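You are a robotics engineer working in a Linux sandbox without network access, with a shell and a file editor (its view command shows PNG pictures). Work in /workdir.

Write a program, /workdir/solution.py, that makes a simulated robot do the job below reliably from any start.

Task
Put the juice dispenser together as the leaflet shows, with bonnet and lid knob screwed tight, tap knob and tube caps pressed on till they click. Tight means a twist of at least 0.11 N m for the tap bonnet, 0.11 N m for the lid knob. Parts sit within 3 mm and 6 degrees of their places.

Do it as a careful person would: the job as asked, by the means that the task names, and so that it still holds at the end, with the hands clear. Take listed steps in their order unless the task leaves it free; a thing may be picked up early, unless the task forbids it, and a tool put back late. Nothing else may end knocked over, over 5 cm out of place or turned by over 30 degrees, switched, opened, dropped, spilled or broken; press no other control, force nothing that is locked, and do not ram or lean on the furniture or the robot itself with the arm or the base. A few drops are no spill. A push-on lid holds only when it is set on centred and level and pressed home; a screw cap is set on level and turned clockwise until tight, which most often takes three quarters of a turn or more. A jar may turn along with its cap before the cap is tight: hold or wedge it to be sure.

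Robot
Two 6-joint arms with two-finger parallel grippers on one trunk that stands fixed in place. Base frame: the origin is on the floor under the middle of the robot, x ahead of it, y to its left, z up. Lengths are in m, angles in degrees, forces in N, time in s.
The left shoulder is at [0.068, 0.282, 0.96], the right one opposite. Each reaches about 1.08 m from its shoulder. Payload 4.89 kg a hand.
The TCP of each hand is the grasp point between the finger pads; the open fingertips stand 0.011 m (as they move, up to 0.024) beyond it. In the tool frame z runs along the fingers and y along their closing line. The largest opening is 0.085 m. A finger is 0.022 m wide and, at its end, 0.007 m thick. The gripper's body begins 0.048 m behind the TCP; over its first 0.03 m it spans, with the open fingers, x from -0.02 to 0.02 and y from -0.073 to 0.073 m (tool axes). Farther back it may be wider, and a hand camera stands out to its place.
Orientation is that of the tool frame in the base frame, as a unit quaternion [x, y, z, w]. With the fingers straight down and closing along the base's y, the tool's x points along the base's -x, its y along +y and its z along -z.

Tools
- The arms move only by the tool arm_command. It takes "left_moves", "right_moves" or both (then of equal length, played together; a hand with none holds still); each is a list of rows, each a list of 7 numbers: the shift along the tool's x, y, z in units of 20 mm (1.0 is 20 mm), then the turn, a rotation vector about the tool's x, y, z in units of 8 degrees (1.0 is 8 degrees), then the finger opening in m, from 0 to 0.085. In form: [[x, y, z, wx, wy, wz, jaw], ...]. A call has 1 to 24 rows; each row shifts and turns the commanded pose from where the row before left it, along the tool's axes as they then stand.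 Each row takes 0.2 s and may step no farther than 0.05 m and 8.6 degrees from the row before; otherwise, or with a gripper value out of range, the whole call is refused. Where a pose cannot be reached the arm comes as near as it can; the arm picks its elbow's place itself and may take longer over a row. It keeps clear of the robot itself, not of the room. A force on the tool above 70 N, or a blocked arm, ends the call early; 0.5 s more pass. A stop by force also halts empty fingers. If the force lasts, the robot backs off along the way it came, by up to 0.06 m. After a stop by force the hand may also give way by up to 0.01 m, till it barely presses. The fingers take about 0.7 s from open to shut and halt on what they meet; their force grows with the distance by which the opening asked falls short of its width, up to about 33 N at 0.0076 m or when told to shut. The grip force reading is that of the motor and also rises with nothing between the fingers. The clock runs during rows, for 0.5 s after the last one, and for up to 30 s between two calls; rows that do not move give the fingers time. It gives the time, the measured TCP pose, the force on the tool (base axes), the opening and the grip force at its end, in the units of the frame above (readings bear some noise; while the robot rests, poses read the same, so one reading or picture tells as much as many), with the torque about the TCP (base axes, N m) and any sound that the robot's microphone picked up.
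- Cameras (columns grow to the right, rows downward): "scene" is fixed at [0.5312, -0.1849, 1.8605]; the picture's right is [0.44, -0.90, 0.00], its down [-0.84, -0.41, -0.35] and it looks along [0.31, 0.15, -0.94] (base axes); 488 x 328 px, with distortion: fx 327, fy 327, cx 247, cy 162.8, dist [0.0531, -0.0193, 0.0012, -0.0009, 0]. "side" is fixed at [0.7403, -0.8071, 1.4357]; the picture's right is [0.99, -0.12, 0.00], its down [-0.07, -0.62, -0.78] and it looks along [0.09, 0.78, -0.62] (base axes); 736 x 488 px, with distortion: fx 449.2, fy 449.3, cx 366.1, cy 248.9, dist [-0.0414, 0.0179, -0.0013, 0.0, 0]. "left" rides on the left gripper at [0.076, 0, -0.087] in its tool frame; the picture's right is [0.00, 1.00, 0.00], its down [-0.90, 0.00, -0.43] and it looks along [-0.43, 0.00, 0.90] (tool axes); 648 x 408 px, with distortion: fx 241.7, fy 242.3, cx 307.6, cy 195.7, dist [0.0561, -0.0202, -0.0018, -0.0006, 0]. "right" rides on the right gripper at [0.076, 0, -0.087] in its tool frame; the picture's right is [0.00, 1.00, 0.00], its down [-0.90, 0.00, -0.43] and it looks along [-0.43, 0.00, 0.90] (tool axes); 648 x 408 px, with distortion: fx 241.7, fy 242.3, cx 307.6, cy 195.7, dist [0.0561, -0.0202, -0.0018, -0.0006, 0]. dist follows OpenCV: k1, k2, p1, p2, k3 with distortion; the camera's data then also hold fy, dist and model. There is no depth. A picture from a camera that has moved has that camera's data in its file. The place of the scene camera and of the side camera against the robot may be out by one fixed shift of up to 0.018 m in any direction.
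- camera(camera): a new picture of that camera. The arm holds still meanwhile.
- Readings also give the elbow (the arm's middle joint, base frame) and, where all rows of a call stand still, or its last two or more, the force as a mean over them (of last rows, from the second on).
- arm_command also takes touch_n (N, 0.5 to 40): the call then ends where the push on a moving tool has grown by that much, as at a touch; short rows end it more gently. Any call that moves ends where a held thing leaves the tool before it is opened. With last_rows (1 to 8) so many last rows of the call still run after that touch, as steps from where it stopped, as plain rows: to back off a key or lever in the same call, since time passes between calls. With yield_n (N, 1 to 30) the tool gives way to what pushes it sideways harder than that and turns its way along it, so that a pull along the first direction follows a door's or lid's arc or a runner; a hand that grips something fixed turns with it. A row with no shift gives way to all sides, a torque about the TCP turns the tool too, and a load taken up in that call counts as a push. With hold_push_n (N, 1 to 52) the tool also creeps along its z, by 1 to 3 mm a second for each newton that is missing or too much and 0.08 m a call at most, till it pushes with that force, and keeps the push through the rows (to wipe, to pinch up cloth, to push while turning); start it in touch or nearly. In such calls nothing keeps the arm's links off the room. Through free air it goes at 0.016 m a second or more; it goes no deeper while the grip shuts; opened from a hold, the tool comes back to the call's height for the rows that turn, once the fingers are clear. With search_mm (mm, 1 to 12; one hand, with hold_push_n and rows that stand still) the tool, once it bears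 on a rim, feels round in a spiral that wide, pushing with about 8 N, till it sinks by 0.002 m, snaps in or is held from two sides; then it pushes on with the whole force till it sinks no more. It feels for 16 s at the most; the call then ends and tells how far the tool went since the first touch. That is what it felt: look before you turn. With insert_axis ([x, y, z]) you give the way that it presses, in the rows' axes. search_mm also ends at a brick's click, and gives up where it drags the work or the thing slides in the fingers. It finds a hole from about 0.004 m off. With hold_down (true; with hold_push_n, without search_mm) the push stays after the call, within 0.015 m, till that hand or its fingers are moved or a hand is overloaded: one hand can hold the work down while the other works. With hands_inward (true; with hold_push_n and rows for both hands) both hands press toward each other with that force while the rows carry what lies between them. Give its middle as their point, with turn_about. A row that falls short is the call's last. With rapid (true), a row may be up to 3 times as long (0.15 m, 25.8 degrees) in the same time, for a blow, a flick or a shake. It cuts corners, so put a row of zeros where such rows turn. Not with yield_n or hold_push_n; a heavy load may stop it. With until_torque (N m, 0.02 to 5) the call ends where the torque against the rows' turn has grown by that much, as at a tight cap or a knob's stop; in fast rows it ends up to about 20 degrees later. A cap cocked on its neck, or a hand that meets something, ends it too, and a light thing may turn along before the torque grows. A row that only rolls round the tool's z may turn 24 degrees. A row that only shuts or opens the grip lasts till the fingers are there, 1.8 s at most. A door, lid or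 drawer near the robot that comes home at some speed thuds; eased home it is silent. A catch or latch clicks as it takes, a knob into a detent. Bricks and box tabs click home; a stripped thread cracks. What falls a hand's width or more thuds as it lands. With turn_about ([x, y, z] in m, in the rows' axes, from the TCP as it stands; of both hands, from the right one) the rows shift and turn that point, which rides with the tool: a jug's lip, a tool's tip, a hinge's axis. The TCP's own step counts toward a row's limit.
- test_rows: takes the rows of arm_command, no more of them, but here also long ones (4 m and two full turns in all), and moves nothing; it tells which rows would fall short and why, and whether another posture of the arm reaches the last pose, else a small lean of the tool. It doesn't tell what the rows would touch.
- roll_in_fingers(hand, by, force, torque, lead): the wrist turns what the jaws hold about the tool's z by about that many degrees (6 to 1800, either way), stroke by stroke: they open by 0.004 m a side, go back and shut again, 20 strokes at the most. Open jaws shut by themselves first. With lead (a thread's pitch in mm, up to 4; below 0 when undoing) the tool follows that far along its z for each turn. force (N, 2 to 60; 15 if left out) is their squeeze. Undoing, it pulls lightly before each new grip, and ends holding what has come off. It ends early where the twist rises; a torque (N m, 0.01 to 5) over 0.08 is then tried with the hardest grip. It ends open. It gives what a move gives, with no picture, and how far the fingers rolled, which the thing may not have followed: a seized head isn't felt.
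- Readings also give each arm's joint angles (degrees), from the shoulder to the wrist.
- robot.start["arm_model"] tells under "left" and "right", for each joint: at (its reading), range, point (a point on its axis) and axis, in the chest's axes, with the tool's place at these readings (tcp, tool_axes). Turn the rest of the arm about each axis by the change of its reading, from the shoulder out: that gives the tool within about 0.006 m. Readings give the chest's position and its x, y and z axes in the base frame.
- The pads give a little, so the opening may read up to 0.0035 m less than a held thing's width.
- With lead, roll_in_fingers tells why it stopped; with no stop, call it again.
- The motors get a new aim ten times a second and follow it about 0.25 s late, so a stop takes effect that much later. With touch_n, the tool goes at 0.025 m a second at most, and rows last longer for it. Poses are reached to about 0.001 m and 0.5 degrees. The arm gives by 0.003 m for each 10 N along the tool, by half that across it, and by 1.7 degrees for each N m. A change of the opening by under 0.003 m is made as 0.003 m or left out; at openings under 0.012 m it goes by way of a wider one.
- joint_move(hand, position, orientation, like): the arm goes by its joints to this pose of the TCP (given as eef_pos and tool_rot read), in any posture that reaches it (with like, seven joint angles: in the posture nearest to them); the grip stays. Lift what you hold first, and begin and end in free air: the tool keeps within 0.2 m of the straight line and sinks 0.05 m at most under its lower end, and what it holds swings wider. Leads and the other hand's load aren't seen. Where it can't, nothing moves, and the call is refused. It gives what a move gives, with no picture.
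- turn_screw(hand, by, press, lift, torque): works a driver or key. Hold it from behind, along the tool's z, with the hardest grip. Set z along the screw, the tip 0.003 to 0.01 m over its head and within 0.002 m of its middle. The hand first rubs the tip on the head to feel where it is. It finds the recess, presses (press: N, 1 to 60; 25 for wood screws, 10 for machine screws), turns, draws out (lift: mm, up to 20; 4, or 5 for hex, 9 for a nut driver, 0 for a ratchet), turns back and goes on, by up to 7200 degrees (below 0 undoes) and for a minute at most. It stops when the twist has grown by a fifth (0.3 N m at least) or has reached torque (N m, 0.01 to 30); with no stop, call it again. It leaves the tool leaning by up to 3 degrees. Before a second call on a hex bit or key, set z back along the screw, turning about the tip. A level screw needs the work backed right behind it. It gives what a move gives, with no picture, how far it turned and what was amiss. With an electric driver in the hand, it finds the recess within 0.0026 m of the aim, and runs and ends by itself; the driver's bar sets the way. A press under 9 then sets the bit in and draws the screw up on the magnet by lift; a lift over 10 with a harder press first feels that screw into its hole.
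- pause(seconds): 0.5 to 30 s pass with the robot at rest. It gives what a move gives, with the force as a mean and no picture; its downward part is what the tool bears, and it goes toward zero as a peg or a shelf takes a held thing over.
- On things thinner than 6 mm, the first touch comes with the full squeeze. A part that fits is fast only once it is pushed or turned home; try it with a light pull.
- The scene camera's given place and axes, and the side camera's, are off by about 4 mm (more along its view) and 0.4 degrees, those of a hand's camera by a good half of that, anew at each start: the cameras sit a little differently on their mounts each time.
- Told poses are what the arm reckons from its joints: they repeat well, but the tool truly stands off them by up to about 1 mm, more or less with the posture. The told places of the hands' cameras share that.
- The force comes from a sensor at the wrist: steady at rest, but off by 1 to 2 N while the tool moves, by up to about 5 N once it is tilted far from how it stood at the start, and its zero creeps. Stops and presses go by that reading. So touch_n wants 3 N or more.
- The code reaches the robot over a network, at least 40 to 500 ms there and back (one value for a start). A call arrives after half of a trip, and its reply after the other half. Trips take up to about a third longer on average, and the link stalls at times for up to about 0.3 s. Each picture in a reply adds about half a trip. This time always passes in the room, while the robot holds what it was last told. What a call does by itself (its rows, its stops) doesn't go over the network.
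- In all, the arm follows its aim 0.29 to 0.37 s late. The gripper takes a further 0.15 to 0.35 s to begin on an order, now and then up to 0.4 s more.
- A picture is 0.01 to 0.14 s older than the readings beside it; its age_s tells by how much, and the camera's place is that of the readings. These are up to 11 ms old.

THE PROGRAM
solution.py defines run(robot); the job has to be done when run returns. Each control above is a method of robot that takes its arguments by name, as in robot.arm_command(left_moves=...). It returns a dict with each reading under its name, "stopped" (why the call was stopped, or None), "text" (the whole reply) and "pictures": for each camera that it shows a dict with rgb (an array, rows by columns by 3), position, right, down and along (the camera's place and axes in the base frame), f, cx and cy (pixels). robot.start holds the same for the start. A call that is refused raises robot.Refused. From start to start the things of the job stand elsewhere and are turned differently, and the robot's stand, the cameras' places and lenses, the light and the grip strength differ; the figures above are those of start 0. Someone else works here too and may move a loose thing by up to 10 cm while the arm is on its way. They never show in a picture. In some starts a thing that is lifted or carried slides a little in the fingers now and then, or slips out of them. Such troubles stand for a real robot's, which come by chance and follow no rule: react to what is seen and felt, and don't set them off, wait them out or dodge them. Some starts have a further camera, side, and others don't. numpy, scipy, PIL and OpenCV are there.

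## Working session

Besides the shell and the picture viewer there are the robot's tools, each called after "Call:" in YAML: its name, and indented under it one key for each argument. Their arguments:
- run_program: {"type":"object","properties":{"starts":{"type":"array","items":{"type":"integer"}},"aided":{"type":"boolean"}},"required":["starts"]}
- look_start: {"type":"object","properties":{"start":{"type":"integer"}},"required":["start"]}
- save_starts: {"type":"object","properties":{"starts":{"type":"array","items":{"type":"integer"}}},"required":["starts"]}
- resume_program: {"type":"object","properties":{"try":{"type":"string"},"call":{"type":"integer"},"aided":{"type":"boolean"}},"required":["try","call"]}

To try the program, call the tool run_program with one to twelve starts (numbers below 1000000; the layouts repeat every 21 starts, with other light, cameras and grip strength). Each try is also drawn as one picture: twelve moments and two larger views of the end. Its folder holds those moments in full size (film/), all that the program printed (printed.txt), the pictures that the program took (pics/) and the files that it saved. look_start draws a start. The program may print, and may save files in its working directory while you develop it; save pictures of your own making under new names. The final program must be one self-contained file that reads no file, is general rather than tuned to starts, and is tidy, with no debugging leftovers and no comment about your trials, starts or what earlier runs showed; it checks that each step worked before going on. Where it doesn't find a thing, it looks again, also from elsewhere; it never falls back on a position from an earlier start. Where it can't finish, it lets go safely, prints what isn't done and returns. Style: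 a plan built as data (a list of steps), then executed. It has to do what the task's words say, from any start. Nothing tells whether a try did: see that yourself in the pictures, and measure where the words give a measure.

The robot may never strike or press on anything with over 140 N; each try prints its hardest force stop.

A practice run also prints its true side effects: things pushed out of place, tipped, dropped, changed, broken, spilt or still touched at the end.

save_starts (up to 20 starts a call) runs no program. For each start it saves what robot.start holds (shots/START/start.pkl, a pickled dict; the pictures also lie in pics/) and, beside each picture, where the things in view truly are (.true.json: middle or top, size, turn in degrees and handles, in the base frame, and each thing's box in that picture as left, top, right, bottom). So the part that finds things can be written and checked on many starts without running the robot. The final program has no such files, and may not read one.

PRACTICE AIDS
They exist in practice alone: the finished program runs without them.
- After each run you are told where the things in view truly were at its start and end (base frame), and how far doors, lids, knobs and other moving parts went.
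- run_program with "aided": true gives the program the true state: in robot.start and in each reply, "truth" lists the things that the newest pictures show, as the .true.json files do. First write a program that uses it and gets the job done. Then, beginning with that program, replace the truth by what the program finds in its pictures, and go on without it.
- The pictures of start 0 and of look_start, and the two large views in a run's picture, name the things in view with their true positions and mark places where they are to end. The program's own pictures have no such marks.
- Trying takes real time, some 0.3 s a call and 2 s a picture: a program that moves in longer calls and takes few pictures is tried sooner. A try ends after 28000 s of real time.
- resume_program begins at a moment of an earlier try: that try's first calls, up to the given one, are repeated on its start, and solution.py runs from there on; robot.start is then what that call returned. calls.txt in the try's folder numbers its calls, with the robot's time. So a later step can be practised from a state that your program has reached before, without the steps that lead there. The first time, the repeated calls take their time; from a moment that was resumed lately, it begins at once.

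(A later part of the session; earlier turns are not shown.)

Call:
run_program:
  starts: [168,169,170,171,172,173,174,175,187]

```text
start 168: the program ran to its end; ended at 1371 s after 681 calls; force stops 0; side effects: none; picture: runs/039_start168/film.png
truly, at the start (base frame, m): juice dispenser stand middle [0.852, -0.007, 0.803], turned -89.0 degrees; drip pan middle [0.733, -0.386, 0.75], turned 119.0 degrees; drip grate middle [0.941, -0.382, 0.756], turned -4.0 degrees; juice tank middle [0.83, 0.199, 0.807], turned 85.0 degrees; tap plunger middle [0.706, -0.208, 0.769], turned 74.0 degrees; ice tube middle [1.006, 0.322, 0.796], turned 8.0 degrees; fruit infuser middle [0.862, 0.47, 0.796], turned 44.0 degrees; tank lid middle [0.922, -0.235, 0.759], turned -65.0 degrees; tap bonnet middle [0.665, 0.24, 0.748], turned 170.0 degrees; tap knob middle [0.664, 0.038, 0.753], turned 99.0 degrees; ice tube cap middle [0.717, 0.328, 0.747], turned -77.0 degrees; fruit infuser cap middle [0.643, 0.301, 0.747], turned -76.0 degrees; lid knob middle [0.854, -0.417, 0.754], turned 80.0 degrees
truly, at the end (base frame, m): juice dispenser stand middle [0.752, 0.116, 0.803], turned -92.0 degrees; drip pan middle [0.665, 0.119, 0.762], turned 88.0 degrees; drip grate middle [0.666, 0.12, 0.771], turned 88.0 degrees; juice tank middle [0.764, 0.115, 0.919], turned -93.0 degrees; tap plunger middle [0.672, 0.12, 0.897], turned 98.0 degrees; ice tube middle [0.798, 0.148, 0.912], turned 91.0 degrees; fruit infuser middle [0.795, 0.078, 0.912], turned -67.0 degrees; tank lid middle [0.795, 0.114, 0.998], turned -55.0 degrees; tap bonnet middle [0.671, 0.12, 0.894], turned -152.0 degrees; tap knob middle [0.672, 0.12, 0.929], turned 109.0 degrees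; ice tube cap middle [0.798, 0.148, 0.967], turned -174.0 degrees; fruit infuser cap middle [0.795, 0.078, 0.967], turned -161.0 degrees; lid knob middle [0.795, 0.114, 1.02], turned 120.0 degrees
Trying to position the stand: the fingers did not get hold of the tap knob
The dispenser is put together.

start 169: the program ran to its end; ended at 1226 s after 624 calls; force stops 0; side effects: none; picture: runs/039_start169/film.png
truly, at the start (base frame, m): juice dispenser stand middle [0.778, -0.258, 0.803], turned 78.0 degrees; drip pan middle [0.62, -0.419, 0.75], turned -22.0 degrees; drip grate middle [0.611, -0.685, 0.756], turned 36.0 degrees; juice tank middle [0.869, -0.073, 0.807], turned 67.0 degrees; tap plunger middle [0.714, -0.002, 0.769], turned -94.0 degrees; ice tube middle [0.832, 0.077, 0.796], turned 68.0 degrees; fruit infuser middle [0.691, -0.097, 0.796], turned 173.0 degrees; tank lid middle [0.761, -0.553, 0.759], turned -20.0 degrees; tap bonnet middle [0.674, 0.073, 0.748], turned -10.0 degrees; tap knob middle [0.701, 0.136, 0.753], turned 14.0 degrees; ice tube cap middle [0.961, 0.171, 0.747], turned -171.0 degrees; fruit infuser cap middle [0.756, 0.289, 0.747], turned 71.0 degrees; lid knob middle [0.627, -0.54, 0.754], turned -163.0 degrees
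truly, at the end (base frame, m): juice dispenser stand middle [0.778, -0.258, 0.803], turned 78.0 degrees; drip pan middle [0.863, -0.276, 0.762], turned 78.0 degrees; drip grate middle [0.862, -0.276, 0.771], turned -103.0 degrees; juice tank middle [0.769, -0.257, 0.919], turned 77.0 degrees; tap plunger middle [0.859, -0.278, 0.897], turned -109.0 degrees; ice tube middle [0.73, -0.283, 0.912], turned -46.0 degrees; fruit infuser middle [0.745, -0.215, 0.912], turned -128.0 degrees; tank lid middle [0.737, -0.25, 0.998], turned 15.0 degrees; tap bonnet middle [0.859, -0.278, 0.894], turned 91.0 degrees; tap knob middle [0.859, -0.278, 0.929], turned -17.0 degrees; ice tube cap middle [0.73, -0.283, 0.967], turned -130.0 degrees; fruit infuser cap middle [0.745, -0.215, 0.967], turned 100.0 degrees; lid knob middle [0.737, -0.25, 1.02], turned -128.0 degrees
The dispenser is put together.

start 170: the program ran to its end; ended at 1303 s after 608 calls; force stops 0; side effects: none; picture: runs/039_start170/film.png
truly, at the start (base frame, m): juice dispenser stand middle [0.774, 0.222, 0.803], turned -74.0 degrees; drip pan middle [0.671, 0.02, 0.75], turned 99.0 degrees; drip grate middle [0.787, -0.195, 0.756], turned -78.0 degrees; juice tank middle [0.79, 0.459, 0.807], turned -79.0 degrees; tap plunger middle [0.721, 0.34, 0.769], turned -38.0 degrees; ice tube middle [0.892, 0.61, 0.796], turned -1.0 degrees; fruit infuser middle [0.708, 0.632, 0.796], turned -134.0 degrees; tank lid middle [0.836, 0.014, 0.759], turned -61.0 degrees; tap bonnet middle [0.604, 0.668, 0.748], turned -150.0 degrees; tap knob middle [0.611, 0.366, 0.753], turned -92.0 degrees; ice tube cap middle [0.607, 0.575, 0.747], turned -110.0 degrees; fruit infuser cap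 middle [0.876, 0.705, 0.747], turned 110.0 degrees; lid knob middle [0.9, -0.179, 0.754], turned -180.0 degrees
truly, at the end (base frame, m): juice dispenser stand middle [0.723, 0.17, 0.803], turned -72.0 degrees; drip pan middle [0.641, 0.144, 0.762], turned 108.0 degrees; drip grate middle [0.641, 0.144, 0.771], turned -71.0 degrees; juice tank middle [0.734, 0.174, 0.919], turned -73.0 degrees; tap plunger middle [0.646, 0.147, 0.897], turned -45.0 degrees; ice tube middle [0.756, 0.216, 0.912], turned -98.0 degrees; fruit infuser middle [0.776, 0.148, 0.912], turned 140.0 degrees; tank lid middle [0.765, 0.183, 0.998], turned -53.0 degrees; tap bonnet middle [0.646, 0.146, 0.894], turned 152.0 degrees; tap knob middle [0.646, 0.147, 0.929], turned -114.0 degrees; ice tube cap middle [0.756, 0.216, 0.967], turned 152.0 degrees; fruit infuser cap middle [0.776, 0.148, 0.967], turned 20.0 degrees; lid knob middle [0.765, 0.183, 1.02], turned -155.0 degrees
The dispenser is put together.

start 171: the program ran to its end; ended at 1633 s after 724 calls; force stops 0; side effects: none; picture: runs/039_start171/film.png
truly, at the start (base frame, m): juice dispenser stand middle [0.795, 0.14, 0.803], turned -73.0 degrees; drip pan middle [0.909, -0.278, 0.75], turned 129.0 degrees; drip grate middle [0.698, -0.102, 0.756], turned 109.0 degrees; juice tank middle [0.805, 0.352, 0.807], turned -80.0 degrees; tap plunger middle [0.622, 0.389, 0.769], turned -119.0 degrees; ice tube middle [0.723, 0.662, 0.796], turned 56.0 degrees; fruit infuser middle [1.011, 0.412, 0.796], turned 33.0 degrees; tank lid middle [0.868, -0.081, 0.759], turned -117.0 degrees; tap bonnet middle [0.588, 0.441, 0.748], turned 86.0 degrees; tap knob middle [0.673, 0.479, 0.753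], turned 53.0 degrees; ice tube cap middle [0.821, 0.582, 0.747], turned 131.0 degrees; fruit infuser cap middle [0.564, 0.609, 0.747], turned 144.0 degrees; lid knob middle [0.766, -0.252, 0.754], turned -93.0 degrees
truly, at the end (base frame, m): juice dispenser stand middle [0.756, 0.118, 0.803], turned -72.0 degrees; drip pan middle [0.673, 0.092, 0.762], turned 108.0 degrees; drip grate middle [0.673, 0.093, 0.771], turned 108.0 degrees; juice tank middle [0.766, 0.122, 0.919], turned -74.0 degrees; tap plunger middle [0.677, 0.096, 0.897], turned -144.0 degrees; ice tube middle [0.788, 0.164, 0.912], turned -42.0 degrees; fruit infuser middle [0.807, 0.097, 0.912], turned -38.0 degrees; tank lid middle [0.771, -0.002, 0.767], turned -109.0 degrees; tap bonnet middle [0.677, 0.096, 0.894], turned 42.0 degrees; tap knob middle [0.677, 0.096, 0.929], turned 27.0 degrees; ice tube cap middle [0.788, 0.164, 0.967], turned 45.0 degrees; lid knob middle [0.766, -0.252, 0.754], turned -93.0 degrees; juice dispenser leaflet middle [1.11, -0.116, 0.873], turned -83.0 degrees
Trying to place the lid: the lid slipped out of the fingers
Trying to place the lid: the lid is not to be seen
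Trying to place the lid: the right arm met something on its way
Trying to place the lid: the left arm finds no free way
Trying to place the lid: there is no free place for the lid
Trying to place the lid: there is no free place for the lid
Trying to place the lid: there is no free place for the lid
Trying to place the lid: there is no free place for the lid
Trying to place the lid: there is no free place for the lid
Trying to place the lid: there is no free place for the lid
Trying to take the hands away: there is no free place for the lid
Trying to take the hands away: there is no free place for the lid
Trying to take the hands away: there is no free place for the lid
Not done: place the lid, place the lid knob, screw the lid knob, centre the bonnet

start 172: the program ran to its end; ended at 1777 s after 785 calls; force stops 0; side effects: none; picture: runs/039_start172/film.png
truly, at the start (base frame, m): juice dispenser stand middle [0.951, 0.032, 0.803], turned 92.0 degrees; drip pan middle [0.671, 0.019, 0.75], turned 107.0 degrees; drip grate middle [0.76, -0.365, 0.756], turned -80.0 degrees; juice tank middle [0.953, 0.249, 0.807], turned 94.0 degrees; tap plunger middle [0.696, -0.217, 0.769], turned -168.0 degrees; ice tube middle [0.797, 0.321, 0.796], turned 166.0 degrees; fruit infuser middle [0.724, 0.369, 0.796], turned -58.0 degrees; tank lid middle [0.884, -0.203, 0.759], turned -86.0 degrees; tap bonnet middle [0.763, 0.051, 0.748], turned 65.0 degrees; tap knob middle [0.884, 0.461, 0.753], turned 116.0 degrees; ice tube cap middle [0.678, 0.522, 0.747], turned -18.0 degrees; fruit infuser cap middle [0.807, 0.405, 0.747], turned 176.0 degrees; lid knob middle [0.743, -0.12, 0.754], turned 179.0 degrees
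truly, at the end (base frame, m): juice dispenser stand middle [0.751, 0.155, 0.803], turned 92.0 degrees; drip pan middle [0.838, 0.159, 0.762], turned -87.0 degrees; drip grate middle [0.838, 0.159, 0.771], turned 93.0 degrees; juice tank middle [0.741, 0.155, 0.919], turned 92.0 degrees; tap plunger middle [0.834, 0.158, 0.897], turned -139.0 degrees; ice tube middle [0.71, 0.12, 0.912], turned 76.0 degrees; fruit infuser middle [0.707, 0.19, 0.912], turned -148.0 degrees; tank lid middle [0.708, 0.154, 0.998], turned -55.0 degrees; tap bonnet middle [0.834, 0.158, 0.894], turned -72.0 degrees; tap knob middle [0.834, 0.158, 0.929], turned 86.0 degrees; ice tube cap middle [0.71, 0.12, 0.967], turned -111.0 degrees; fruit infuser cap middle [0.707, 0.19, 0.967], turned 78.0 degrees; lid knob middle [0.708, 0.154, 1.02], turned -165.0 degrees
Trying to position the stand: the tank is not where it was
The dispenser is put together.

start 173: the program ran to its end; ended at 1488 s after 650 calls; force stops 0; side effects: none; picture: runs/039_start173/film.png
truly, at the start (base frame, m): juice dispenser stand middle [0.787, 0.143, 0.803], turned -91.0 degrees; drip pan middle [0.659, -0.105, 0.75], turned -150.0 degrees; drip grate middle [0.764, -0.227, 0.756], turned -164.0 degrees; juice tank middle [0.772, 0.346, 0.807], turned -93.0 degrees; tap plunger middle [0.624, 0.042, 0.769], turned -25.0 degrees; ice tube middle [0.923, 0.5, 0.796], turned -125.0 degrees; fruit infuser middle [0.665, 0.492, 0.796], turned -172.0 degrees; tank lid middle [0.83, -0.062, 0.759], turned -91.0 degrees; tap bonnet middle [0.616, 0.357, 0.748], turned -5.0 degrees; tap knob middle [0.96, 0.416, 0.753], turned 130.0 degrees; ice tube cap middle [0.603, 0.562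, 0.747], turned -147.0 degrees; fruit infuser cap middle [0.848, 0.614, 0.747], turned -94.0 degrees; lid knob middle [0.744, -0.309, 0.754], turned -22.0 degrees
truly, at the end (base frame, m): juice dispenser stand middle [0.758, 0.123, 0.803], turned -90.0 degrees; drip pan middle [0.671, 0.123, 0.762], turned -90.0 degrees; drip grate middle [0.671, 0.123, 0.771], turned -91.0 degrees; juice tank middle [0.77, 0.122, 0.919], turned -91.0 degrees; tap plunger middle [0.677, 0.123, 0.897], turned -13.0 degrees; ice tube middle [0.803, 0.156, 0.912], turned 127.0 degrees; fruit infuser middle [0.802, 0.085, 0.912], turned 78.0 degrees; tank lid middle [0.802, 0.122, 0.998], turned -77.0 degrees; tap bonnet middle [0.677, 0.124, 0.894], turned -46.0 degrees; tap knob middle [0.677, 0.123, 0.929], turned 125.0 degrees; ice tube cap middle [0.803, 0.156, 0.967], turned 90.0 degrees; fruit infuser cap middle [0.802, 0.085, 0.967], turned 168.0 degrees; lid knob middle [0.802, 0.122, 1.02], turned 7.0 degrees
Trying to place the bonnet: the bonnet is not where it was
The dispenser is put together.

start 174: the program ran to its end; ended at 1398 s after 700 calls; force stops 0; side effects: none; picture: runs/039_start174/film.png
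truly, at the start (base frame, m): juice dispenser stand middle [0.8, -0.079, 0.803], turned -96.0 degrees; drip pan middle [0.657, -0.236, 0.75], turned 86.0 degrees; drip grate middle [0.652, -0.396, 0.756], turned -148.0 degrees; juice tank middle [0.865, 0.124, 0.807], turned -94.0 degrees; tap plunger middle [1.013, 0.002, 0.769], turned -140.0 degrees; ice tube middle [1.002, -0.127, 0.796], turned -6.0 degrees; fruit infuser middle [0.803, 0.429, 0.796], turned -144.0 degrees; tank lid middle [0.835, -0.274, 0.759], turned -101.0 degrees; tap bonnet middle [0.722, 0.259, 0.748], turned -91.0 degrees; tap knob middle [0.732, 0.313, 0.753], turned -8.0 degrees; ice tube cap middle [0.937, 0.249, 0.747], turned 38.0 degrees; fruit infuser cap middle [0.705, 0.082, 0.747], turned -158.0 degrees; lid knob middle [0.783, -0.416, 0.754], turned -47.0 degrees
truly, at the end (base frame, m): juice dispenser stand middle [0.76, -0.109, 0.803], turned -95.0 degrees; drip pan middle [0.673, -0.102, 0.762], turned 85.0 degrees; drip grate middle [0.673, -0.102, 0.771], turned -95.0 degrees; juice tank middle [0.772, -0.111, 0.919], turned -95.0 degrees; tap plunger middle [0.681, -0.104, 0.897], turned -155.0 degrees; ice tube middle [0.808, -0.08, 0.912], turned 24.0 degrees; fruit infuser middle [0.802, -0.151, 0.912], turned -113.0 degrees; tank lid middle [0.804, -0.115, 0.998], turned -81.0 degrees; tap bonnet middle [0.68, -0.103, 0.894], turned -120.0 degrees; tap knob middle [0.681, -0.104, 0.929], turned -42.0 degrees; ice tube cap middle [0.808, -0.08, 0.967], turned 84.0 degrees; fruit infuser cap middle [0.802, -0.151, 0.967], turned 172.0 degrees; lid knob middle [0.804, -0.115, 1.02], turned -26.0 degrees
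Trying to place the bonnet: the bonnet is not where it was
The dispenser is put together.

start 175: the program ran to its end; ended at 1148 s after 637 calls; force stops 0; side effects: none; picture: runs/039_start175/film.png
truly, at the start (base frame, m): juice dispenser stand middle [0.814, -0.083, 0.803], turned -105.0 degrees; drip pan middle [0.65, -0.261, 0.75], turned -79.0 degrees; drip grate middle [0.727, -0.457, 0.756], turned -9.0 degrees; juice tank middle [0.822, 0.123, 0.807], turned -100.0 degrees; tap plunger middle [0.804, 0.33, 0.769], turned 109.0 degrees; ice tube middle [0.945, 0.289, 0.796], turned 76.0 degrees; fruit infuser middle [0.994, 0.135, 0.796], turned -147.0 degrees; tank lid middle [0.827, -0.318, 0.759], turned -165.0 degrees; tap bonnet middle [0.678, 0.201, 0.748], turned -156.0 degrees; tap knob middle [0.645, -0.077, 0.753], turned 82.0 degrees; ice tube cap middle [0.646, 0.12, 0.747], turned -60.0 degrees; fruit infuser cap middle [0.768, 0.262, 0.747], turned 149.0 degrees; lid knob middle [0.565, -0.311, 0.754], turned 89.0 degrees
truly, at the end (base frame, m): juice dispenser stand middle [0.744, -0.088, 0.803], turned -103.0 degrees; drip pan middle [0.66, -0.068, 0.762], turned -103.0 degrees; drip grate middle [0.661, -0.068, 0.771], turned 77.0 degrees; juice tank middle [0.755, -0.091, 0.919], turned -104.0 degrees; tap plunger middle [0.666, -0.068, 0.897], turned 73.0 degrees; ice tube middle [0.795, -0.066, 0.912], turned 99.0 degrees; fruit infuser middle [0.779, -0.133, 0.912], turned -108.0 degrees; tank lid middle [0.787, -0.1, 0.998], turned -139.0 degrees; tap bonnet middle [0.666, -0.068, 0.894], turned -179.0 degrees; tap knob middle [0.666, -0.068, 0.929], turned 121.0 degrees; ice tube cap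 middle [0.795, -0.066, 0.967], turned -26.0 degrees; fruit infuser cap middle [0.779, -0.133, 0.967], turned -172.0 degrees; lid knob middle [0.787, -0.1, 1.02], turned 115.0 degrees
The dispenser is put together.

start 187: the program ran to its end; ended at 1262 s after 642 calls; force stops 0; side effects: none; picture: runs/039_start187/film.png
truly, at the start (base frame, m): juice dispenser stand middle [0.804, -0.085, 0.803], turned -95.0 degrees; drip pan middle [0.655, -0.252, 0.75], turned 5.0 degrees; drip grate middle [0.727, -0.397, 0.756], turned -46.0 degrees; juice tank middle [0.867, 0.155, 0.807], turned -75.0 degrees; tap plunger middle [0.645, 0.063, 0.769], turned 100.0 degrees; ice tube middle [0.662, 0.176, 0.796], turned -94.0 degrees; fruit infuser middle [0.913, 0.442, 0.796], turned 40.0 degrees; tank lid middle [0.892, -0.321, 0.759], turned -82.0 degrees; tap bonnet middle [0.628, 0.315, 0.748], turned -172.0 degrees; tap knob middle [0.715, 0.374, 0.753], turned -49.0 degrees; ice tube cap middle [0.785, 0.346, 0.747], turned 169.0 degrees; fruit infuser cap middle [0.952, 0.306, 0.747], turned 130.0 degrees; lid knob middle [0.63, -0.164, 0.754], turned 101.0 degrees
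truly, at the end (base frame, m): juice dispenser stand middle [0.747, -0.091, 0.803], turned -93.0 degrees; drip pan middle [0.66, -0.086, 0.762], turned 87.0 degrees; drip grate middle [0.66, -0.085, 0.771], turned -93.0 degrees; juice tank middle [0.758, -0.093, 0.919], turned -94.0 degrees; tap plunger middle [0.666, -0.087, 0.897], turned 81.0 degrees; ice tube middle [0.793, -0.061, 0.912], turned -37.0 degrees; fruit infuser middle [0.788, -0.131, 0.912], turned 78.0 degrees; tank lid middle [0.79, -0.095, 0.998], turned -69.0 degrees; tap bonnet middle [0.666, -0.087, 0.894], turned 157.0 degrees; tap knob middle [0.666, -0.087, 0.929], turned -97.0 degrees; ice tube cap middle [0.793, -0.061, 0.967], turned 87.0 degrees; fruit infuser cap middle [0.788, -0.131, 0.967], turned 166.0 degrees; lid knob middle [0.79, -0.095, 1.02], turned 99.0 degrees
The dispenser is put together.
```

View /workdir/runs/039_start171/film.png

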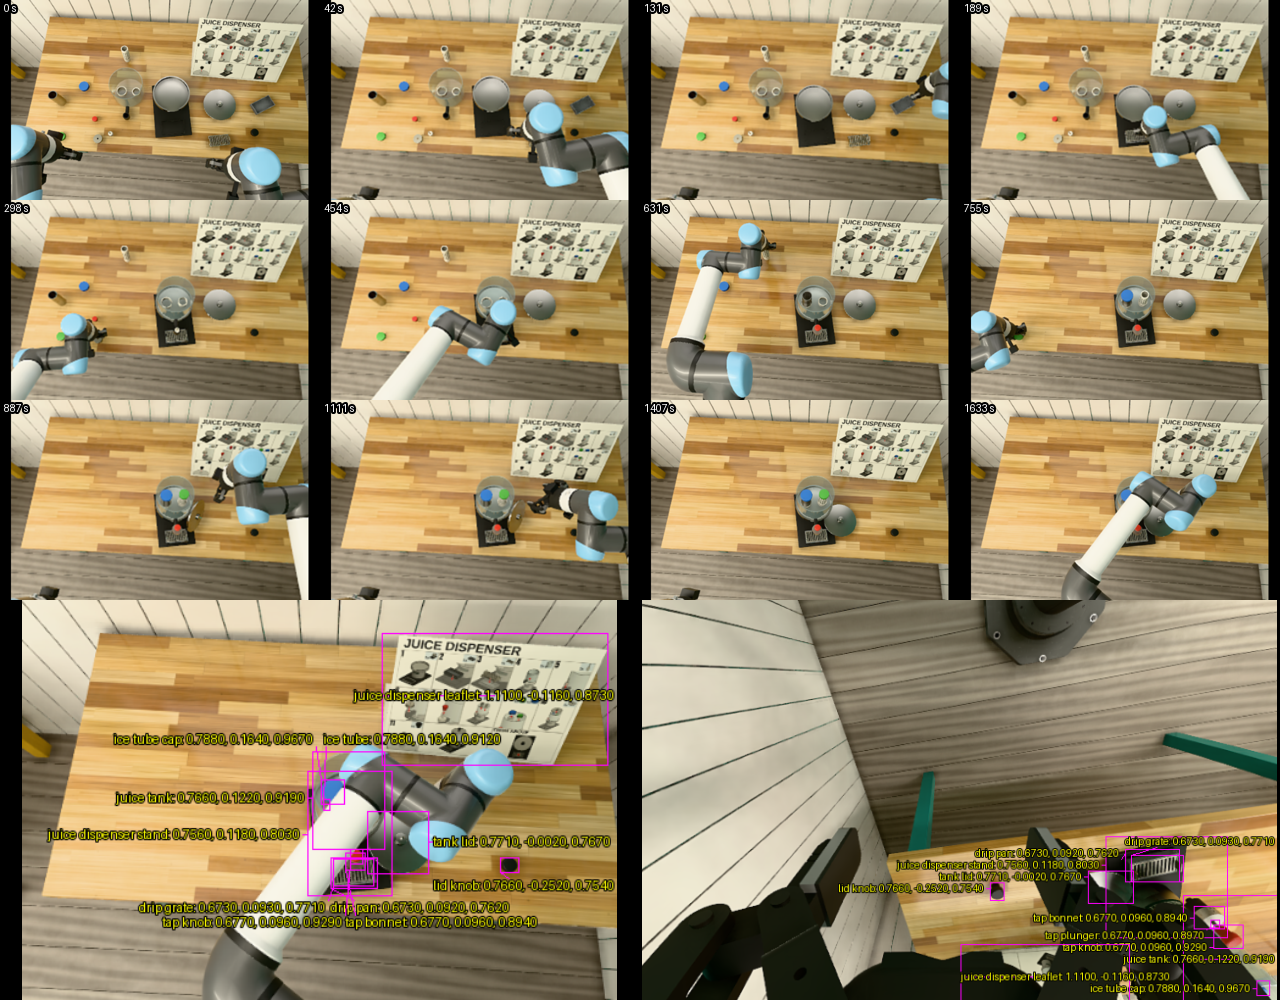

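```bash
cd /workdir && tail -130 runs/039_start171/calls.txt | cut -c1-200; ls runs/039_start171/pics | tail -40
```

```text
595 1261.3 s pause
596 1261.4 s camera
597 1268.0 s arm_command
598 1268.1 s camera
599 1270.7 s arm_command
600 1271.8 s pause
601 1272.0 s camera
602 1274.7 s arm_command
603 1275.9 s pause
604 1276.0 s camera
605 1278.2 s arm_command
606 1279.3 s pause
607 1279.5 s camera
608 1282.4 s arm_command
609 1283.5 s pause
610 1283.7 s camera
611 1286.6 s arm_command
612 1287.8 s pause
613 1287.9 s camera
614 1290.8 s arm_command
615 1292.0 s pause
616 1292.1 s camera
617 1295.8 s arm_command
618 1298.8 s arm_command
619 1300.0 s pause
620 1300.2 s camera
621 1302.9 s arm_command
622 1304.0 s pause
623 1304.2 s camera
624 1306.5 s arm_command
625 1307.7 s pause
626 1307.8 s camera
627 1310.7 s arm_command
628 1312.0 s pause
629 1312.2 s camera
630 1315.2 s arm_command
631 1316.4 s pause
632 1316.5 s camera
633 1319.4 s arm_command
634 1320.6 s pause
635 1320.7 s camera
636 1355.0 s arm_command
637 1359.0 s arm_command
638 1367.3 s arm_command
639 1368.5 s pause
640 1368.6 s camera
641 1372.2 s arm_command
642 1381.0 s arm_command
643 1382.2 s pause
644 1382.3 s camera
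645 1387.6 s arm_command
646 1392.5 s arm_command
647 1401.5 s arm_command
648 1406.9 s arm_command
649 1407.1 s camera
650 1410.0 s arm_command
651 1411.2 s pause
652 1411.3 s camera
653 1414.0 s arm_command
654 1415.2 s pause
655 1415.4 s camera
656 1417.7 s arm_command
657 1418.8 s pause
658 1419.0 s camera
659 1421.9 s arm_command
660 1423.0 s pause
661 1423.2 s camera
662 1426.1 s arm_command
663 1427.2 s pause
664 1427.4 s camera
665 1430.3 s arm_command
666 1431.5 s pause
667 1431.6 s camera
668 1435.6 s arm_command
669 1438.9 s arm_command
670 1440.0 s pause
671 1440.2 s camera
672 1443.8 s arm_command
673 1445.0 s pause
674 1445.1 s camera
675 1447.4 s arm_command
676 1448.6 s pause
677 1448.7 s camera
678 1451.8 s arm_command
679 1453.0 s pause
680 1453.2 s camera
681 1456.1 s arm_command
682 1457.2 s pause
683 1457.4 s camera
684 1460.3 s arm_command
685 1461.5 s pause
686 1461.6 s camera
687 1496.1 s arm_command
688 1500.1 s arm_command
689 1505.4 s arm_command
690 1506.6 s pause
691 1506.7 s camera
692 1512.5 s arm_command
693 1513.9 s arm_command
694 1522.3 s arm_command
695 1523.5 s pause
696 1523.7 s camera
697 1529.2 s arm_command
698 1533.2 s arm_command
699 1541.6 s arm_command
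700 1542.7 s pause
701 1542.9 s camera
702 1548.2 s arm_command
703 1552.3 s arm_command
704 1560.8 s arm_command
705 1561.9 s pause
706 1562.0 s camera
707 1567.0 s arm_command
708 1570.7 s arm_command
709 1571.8 s pause
710 1572.0 s camera
711 1574.5 s arm_command
712 1582.9 s arm_command
713 1584.1 s pause
714 1584.2 s camera
715 1585.3 s arm_command
716 1587.9 s arm_command
717 1590.2 s arm_command
718 1592.2 s arm_command
719 1593.4 s pause
720 1593.5 s camera
721 1593.8 s camera
722 1626.1 s arm_command
723 1627.8 s arm_command
724 1632.6 s arm_command
703_left.json
703_left.png
706_left.json
706_left.png
709_left.json
709_left.png
712_left.json
712_left.png
715_left.json
715_left.png
718_left.json
718_left.png
722_right.json
722_right.png
725_right.json
725_right.png
728_right.json
728_right.png
731_right.json
731_right.png
734_right.json
734_right.png
737_right.json
737_right.png
743_left.json
743_left.png
748_left.json
748_left.png
753_right.json
753_right.png
758_left.json
758_left.png
762_left.json
762_left.png
767_left.json
767_left.png
773_left.json
773_left.png
774_scene.json
774_scene.png
```

```bash
cd /workdir; cat build.sh; wc -l src/*
```

```text
#!/bin/bash
# usage: build.sh [extra dev files...]
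cd /workdir; cat src/[a-w]_*.py > solution.py; for f in "$@"; do cat src/$f.py >> solution.py; done; python3 -m py_compile solution.py
   180 src/a_core.py
   200 src/b_shapes.py
   285 src/c_vision.py
   197 src/c_wfind.py
   280 src/d_motion.py
   114 src/e_grasps.py
   297 src/f_plan.py
   251 src/g_eyes.py
   384 src/h_job.py
    19 src/x_dev.py
    46 src/y_data.py
    15 src/y_drop.py
   113 src/y_exp.py
     9 src/y_hand.py
    12 src/y_lean.py
    19 src/y_ring.py
    18 src/y_servo.py
    21 src/y_slide.py
    98 src/z_log.py
    18 src/z_run.py
  2576 total
```

```bash
cd /workdir && cat src/h_job.py
```

```text
# ---------------------------------------------------------------- the job

# Rounds of shifts and twists at which a part is tried if it does not enter.
PECKS = [[(max(k - 1, 0) ** 0.5 * spread * MM * heading(137.5 * k + 500 * spread), wrap(11.5 * k, 30))
          for k in range(10)] for spread in (0.42, 0.55, 0.48, 0.8)]
# Twists (N m) at which quick turning ends, and at which a part counts as tight.
SNUG, TIGHT = 0.15, 0.28
HARDEST_PRESS = 50.0
ATTEMPTS = 10


class Job:
    """Carries out the plan step by step."""

    def __init__(self, robot):
        self.robot = robot
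        self.room = Room()
        self.arms = [Arm(robot, name, self.room) for name in ("left", "right")]
        self.arms[0].other, self.arms[1].other = self.arms[::-1]
        self.planner = Planner(self.room, self.arms)
        self.eyes = Eyes(robot, self.room, self.arms, self.planner)
        self.todo = list(PLAN)

    # ---- handling

    def take(self, arm, name, grasp):
        """Looks at a part from just above and grips it. Tells how it lies in the hand."""
        things, width = self.room.things, grasp.grip.width
        above = standoff(name, things[name])
        arm.set_jaw(grasp.grip.opening)
        arm.travel((things[name] @ grasp.pose).raised(above))
        for _ in range(3):
            if self.eyes.locate(arm.look(), name) < 0.003:
                break
            arm.line((things[name] @ grasp.pose).raised(above))
        else:
            raise Trouble(f"the {name} does not stay in one place")
        tool = things[name] @ grasp.pose
        arm.line(tool.raised(above - 0.015))
        if arm.feel(tool, 5) and arm.pose.p[2] - tool.p[2] > 0.003:
            raise Trouble(f"the fingers met something at the {name}")
        in_hand = arm.pose.inv() @ things[name]
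        arm.set_jaw(0.0)
        if not max(width - 4, 1) < arm.width / MM < width + 3:
            arm.set_jaw(grasp.grip.opening)
            raise Trouble(f"the fingers did not get hold of the {name}")
        return in_hand.shifted((0, -(in_hand @ grasp.pose.p)[1], 0))

    def pick(self, name, carry):
        """Takes and lifts a part, and makes sure that it sits well in the fingers."""
        arm = carry.arm
        arm.in_hand = self.take(arm, name, carry.take) @ carry.take.pose @ carry.put.pose.inv()
        arm.load, arm.source = name, arm.pose @ arm.in_hand
        arm.clicked = arm.other.clicked = False
        grasped = arm.aim
        try:
            if arm.feel(grasped.raised(0.025), 10):
                raise Trouble(f"the {name} does not come free")
            slide, tilt = self.eyes.spot_load(arm, arm.look())
            if slide > 0.004 or tilt > 5:
                raise Trouble(f"the {name} slid in the fingers")
        except Trouble:
            if arm.load:
                arm.feel(grasped, 4, 0.003)
                self.let_go(arm, name)
                self.room.things[name] = arm.source
            raise
        self.eyes.watch()

    def let_go(self, arm, name):
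        arm.load = None
        arm.set_jaw(min(max(arm.width + 0.016, 0.022), OPEN))
        arm.rise(standoff(name, self.room.things[name]))

    def put_down(self, arm, goal):
        """Sets the load on the table."""
        name, tool = arm.load, goal @ arm.in_hand.inv()
        arm.travel(tool.raised(0.03))
        if not arm.feel(tool.raised(0.003), 4):
            arm.feel(tool.raised(-0.006), 3, 0.0015)
        self.let_go(arm, name)
        self.room.things[name] = goal

    def make_room(self, name, stand_poses=()):
        """Moves away what keeps the hands from a part."""
        for other in self.planner.blockers(name) or ():
            self.set_aside(other, [*stand_poses, elbow_room(self.room.things[name].p)])

    def make_way(self, name, plan, stand_poses=()):
        """The carry that `plan` gives for a part, if any. Where the table is too full, smaller parts make way."""
        room, carry = self.room, plan()
        if carry:
            return carry
        smaller = [other for other in room.loose() if girth(other) < girth(name)]
        with room.imagined():
            room.things = room.without(*smaller)
            wish = plan()
        for other in smaller if wish else ():
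            if gap_between(other, room.things[other], name, wish.goal) < 0.05:
                self.set_aside(other, [*stand_poses, elbow_room(wish.goal.p)])
        return wish and plan()

    def set_aside(self, name, stand_poses=()):
        """Stands a part upright at a free place, clear of a stand at those poses.
        If it lies on its head, that goes by way of its side."""
        self.make_room(name, stand_poses)
        for _ in range(4):
            tumbled = self.room.things[name].tilt > TUMBLED
            carry = self.make_way(name, lambda: self.planner.carry_aside(name, stand_poses), stand_poses)
            if not carry:
                raise Trouble(f"there is no free place for the {name}")
            self.pick(name, carry)
            self.put_down(carry.arm, carry.goal)
            if tumbled:
                find = self.eyes.inspect(name, carry.goal)
                if find.merit < FOUND:
                    raise Trouble(f"the {name} did not stay where it was put")
                self.room.things[name] = find.pose
            if self.room.things[name].tilt < TUMBLED:
                return
        raise Trouble(f"the {name} does not stand upright")

    def hold_down(self, arm, name, touch):
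        """Bears on a part with shut fingertips at `touch`, a pose in its frame, till the hand moves again."""
        arm.set_jaw(0.0)
        arm.travel((self.room.things[name] @ touch).raised(0.025))
        self.eyes.locate(arm.look(), name)
        tool = self.room.things[name] @ touch
        arm.line(tool.raised(0.01))
        if not arm.feel(tool.raised(-0.006), 4):
            raise Trouble(f"the fingertips did not meet the {name}")
        arm.station = arm.pose
        arm.send([STILL] * 10, hold_push_n=22, hold_down=True, insert_axis=(-UP @ arm.aim.R).tolist())

    def insert(self, arm, pecks):
        """Lowers the load into its seat, gently trying these pecks while it meets the rim. Tells whether it is in."""
        name, seat, home = arm.load, SEATS[arm.load], self.planner.seat(arm.load)
        tool = home @ arm.in_hand.inv()
        aims = [tool.turned(twist if is_round(name) else twist / 16, home.p).shifted(shift) for shift, twist in pecks]
        gaps = arm.ball_gaps(aims, arm.width + 0.016, (name,)).min(1)
        if arm.ball_gaps([tool], arm.width, (name,)).min() < -0.002:
            raise Trouble(f"the {name} sits too crooked in the fingers")
        arm.line(tool.raised(arm.aim.p[2] - tool.p[2]))
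        if arm.feel(tool.raised((seat.entry + 4) * MM), 5):
            raise Trouble(f"the {name} met something above its seat")
        for aim in compress(aims, gaps > min(gaps[0] - 0.002, 0.001)):
            arm.line(aim.raised((seat.entry + 2) * MM))
            idle = arm.force[2]
            if not arm.feel(aim.raised((seat.entry - 3) * MM), 3, 0.001) and arm.force[2] - idle < 1.5:
                arm.feel(aim.raised((seat.loose - 2.5) * MM), 3, 0.002)
                if (arm.pose.p - tool.p)[2] < min(seat.loose + 5, (seat.entry + seat.loose) / 2) * MM:
                    return True
            arm.line(aim.raised((seat.entry + 2) * MM))
        arm.line(tool.raised(seat.hover * MM))
        return False

    # ---- the steps

    def position(self, step):
        """Slides the stand, if need be, to where both arms can work on it.

        The hand bears part of its weight all the way, or the leading edge of its plate would dig in.
        """
        for _ in range(4):
            way, movers = self.planner.site(self.todo)
            for name in movers:
                self.set_aside(name, way)
            if len(way) == 1:
                return
            carry = self.planner.slide(way[0], way[-1])
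            arm = carry.arm
            self.take(arm, step.part, carry.take)
            shift = (way[-1].p - self.room.things[step.part].p) * (1, 1, 0)
            arm.line(arm.aim.raised(0.006))
            blocked = arm.feel(arm.aim.shifted(shift).raised(0.0015), 25)
            arm.line(arm.aim.raised(-0.005))
            self.let_go(arm, step.part)
            self.room.move(step.part, way[-1].shifted((arm.pose.p - way[-1] @ carry.take.pose.p) * (1, 1, 0)))
            if blocked:
                raise Trouble("the stand does not slide")
            self.eyes.spot(arm.look(), step.part, 2 * np.array(LOOSE))
            self.eyes.stand_back()
        raise Trouble("the stand does not come to its place")

    def place(self, step):
        """Brings a part to its seat, by way of another place on the table if need be, and sets it in."""
        name, seat = step.part, SEATS[step.part]
        if self.eyes.seated(name):
            return
        if self.room.things[name].tilt > TUMBLED:
            self.set_aside(name)
        self.make_room(name)
        for _ in range(4):
            carry = self.make_way(name, lambda: self.planner.next_carry(name))
            if not carry:
                self.set_aside(name)
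            elif norm(carry.goal.p - self.planner.seat(name).p) > 0.001:
                self.pick(name, carry)
                self.put_down(carry.arm, carry.goal)
            else:
                break
        else:
            raise Trouble(f"the {name} cannot be brought to its seat")
        arm, hover = carry.arm, (carry.goal @ carry.put.pose).raised(seat.hover * MM)
        if seat.blind:
            arm.set_jaw(carry.put.grip.opening)
            arm.travel(hover)
            self.eyes.locate(arm.look(), seat.host)
        self.pick(name, carry)
        arm.travel(hover)
        for pecks in PECKS:
            view = arm.look()
            self.eyes.spot_load(arm, view)
            if not seat.blind:
                self.eyes.locate(view, seat.host)
            if self.insert(arm, pecks):
                break
        else:
            raise Trouble(f"the {name} does not enter its seat")
        self.let_go(arm, name)
        self.eyes.check_seat(arm, name)

    def screw(self, step):
        """Turns a part clockwise, stroke by stroke, till it is tight."""
        name, grip = step.part, GRIPS[step.part][0]
        stroke = self.planner.stroke(name)
        if not stroke:
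            raise Trouble(f"no hand can turn the {name}")
        arm, start, angle = stroke
        arm.set_jaw(grip.opening)
        arm.travel(start.turned(-angle / 2).raised(0.05))
        start = start.shifted((self.eyes.check_seat(arm, name) - start.p) * (1, 1, 0))
        arm.line(start.raised(0.04))
        if arm.feel(start, 5):
            raise Trouble(f"the fingers met something at the {name}")
        snug = tight = False
        for _ in range(int(2000 / angle)):
            arm.line(start)
            idle = arm.torque[2]
            arm.set_jaw(0.0)
            if abs(arm.width / MM - grip.width) > 4:
                raise Trouble(f"the fingers did not get hold of the {name}")
            if snug:
                for _ in range(int(min(angle, 36) / 2)):
                    arm.send([(0, 0, 0, 0, 0, 2 / 8), STILL], hold_push_n=step.push)
                    tight = arm.torque[2] - idle > TIGHT
                    if tight:
                        break
                snug = False
            else:
                count = int(np.ceil(angle / 8))
                rows = [STILL] * 3 + [(0, 0, 0, 0, 0, angle / count / 8)] * count
                snug = bool(arm.send(rows, hold_push_n=step.push, until_torque=SNUG))
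            arm.send([(0, 0, -0.015 * step.push, 0, 0, 0)])
            arm.set_jaw(grip.opening)
            if tight:
                break
        arm.rise(0.045)
        if not tight:
            raise Trouble(f"the {name} does not get tight")
        self.room.move(name, self.planner.seat(name))
        self.eyes.check_seat(arm, name, screwed=True)

    def press(self, step):
        """Pushes on a part with shut fingertips till it clicks, unless it did so as it was set on."""
        name = step.part
        if any(arm.clicked for arm in self.arms):
            return
        way = self.planner.pressing(step)
        if not way:
            raise Trouble(f"no hand can press the {name}")
        arm, tool, touch = way
        if step.steady:
            self.hold_down(arm.other, step.steady, touch)
        arm.set_jaw(0.0)
        arm.travel(tool.raised(0.035))
        tool = tool.shifted((self.eyes.check_seat(arm, name) - tool.p) * (1, 1, 0))
        arm.line(tool.raised(0.01))
        idle = arm.force[2]
        if not arm.feel(tool.raised(-0.008), 4):
            raise Trouble(f"the fingertips did not meet the {name}")
        for _ in range(16):
            if arm.clicked or arm.force[2] - idle > HARDEST_PRESS:
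                break
            arm.send([(0, 0, 0.1, 0, 0, 0)])
        arm.send([(0, 0, -1, 0, 0, 0)])
        arm.line(tool.raised(0.035))
        if not arm.clicked:
            raise Trouble(f"the {name} did not click")
        self.eyes.check_seat(arm, name)
        if step.steady:
            self.clear_hands()

    def centre(self, step):
        """Takes out the tank's play in the stand's notch, by narrowing the fingers round a part of the tap."""
        name, width, things = step.part, GRIPS[step.part][0].width * MM, self.room.things
        for allowed in (1.3, 1.8, 2.5):
            if abs((things["stand"].inv() @ self.planner.seat("plunger").p)[1]) < allowed * MM:
                return
            arm, grasp = self.planner.centring(name)
            arm.set_jaw(width + 0.028)
            arm.travel((things["stand"] @ grasp).raised(0.06))
            self.eyes.locate(arm.look(), "tank")
            arm.line((things["stand"] @ grasp).raised(0.03))
            if arm.feel(things["stand"] @ grasp, 4):
                raise Trouble(f"the fingers met something at the {name}")
            for slack in (14, 7, 0.5, 28):
                arm.set_jaw(width + slack * MM)
            arm.rise(0.06)
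            self.eyes.locate(arm.look(), "tank")
        raise Trouble("the tap does not come to the middle of its notch")

    # ---- seeing it through

    def unload(self, arm):
        """Sets the load back where it was taken from or, if that was tried, at a free place."""
        name, source, arm.source = arm.load, arm.source, None
        places = [source] if source and heights(name, source)[0] < TABLE_Z + 0.003 else []
        ways = [rest.turned(yaw) for rest in rests(name) for yaw in range(0, 360, 360 if turnable(name, rest) else 45)]
        for place in chain(places, chain.from_iterable(self.planner.free_places(name, ways))):
            tool = place @ arm.in_hand.inv()
            if (tool.R[2, 2] < -0.45 and arm.reaches([tool], 0)[0] and
                    arm.ball_gaps([tool], arm.width + 0.016, (name,)).min() > -0.001 and arm.route(tool.raised(0.03))):
                return self.put_down(arm, place)
        raise Trouble(f"there is no free place for the {name}")

    def clear_hands(self):
        """Sets down what is held and takes both hands away from the work."""
        for arm in sorted(self.arms, key=lambda arm: (not arm.load, arm.station is not arm.home)):
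            if arm.station is not arm.home:
                arm.station = arm.home
                arm.send([(*(0.3 * UP @ arm.aim.R), 0, 0, 0)])
            if arm.load:
                self.unload(arm)
            elif arm.jaw == 0 and arm.width > 0.001:
                arm.set_jaw(min(max(arm.width + 0.016, 0.022), OPEN))
                arm.rise(0.04)
            arm.park()

    def do(self, step, attempt):
        """One attempt at a step. After any trouble it begins with a fresh look at everything."""
        self.planner.whim = 4.0 * max(attempt - 1, 0)
        if not self.room.known or step.part in self.room.upset:
            if self.room.table:
                self.clear_hands()
            self.room.upset.update([step.part] if attempt > 1 else [])
            self.eyes.survey(step.part)
            if step is not PLAN[0] and "tank" not in self.room.hosts and not self.eyes.seated("tank"):
                self.position(PLAN[0])
        if step.action in ("screw", "press") and step.part not in self.room.hosts:
            self.place(step)
        getattr(self, step.action)(step)

    def persist(self, what, attempts, action):
        """Repeats an action till it works. Tells whether it did.

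        A picture or a plan with nothing in it to compute with counts as a trouble like any other.
        """
        for attempt in range(attempts):
            try:
                action(attempt)
                return True
            except (Trouble, self.robot.Refused, ValueError, cv2.error) as trouble:
                print(f"Trying to {what}: {trouble}")
                self.room.known = False
        return False

    def work(self):
        """Does as many steps as it can, and ends with empty hands."""
        while self.todo and self.persist(self.todo[0], ATTEMPTS, lambda attempt: self.do(self.todo[0], attempt)):
            self.todo.pop(0)
        if not self.persist("take the hands away", 3, lambda attempt: self.clear_hands()):
            for arm in self.arms:
                if arm.load:
                    arm.load = None
                    arm.feel(arm.aim.raised(TABLE_Z - arm.aim.p[2]), 4)
                    arm.set_jaw(min(arm.width + 0.02, OPEN))
                    arm.feel(arm.aim.raised(0.1), 8)


def run(robot):
    job = Job(robot)
    job.work()
    print("Not done: " + ", ".join(map(str, job.todo)) if job.todo else "The dispenser is put together.")
```

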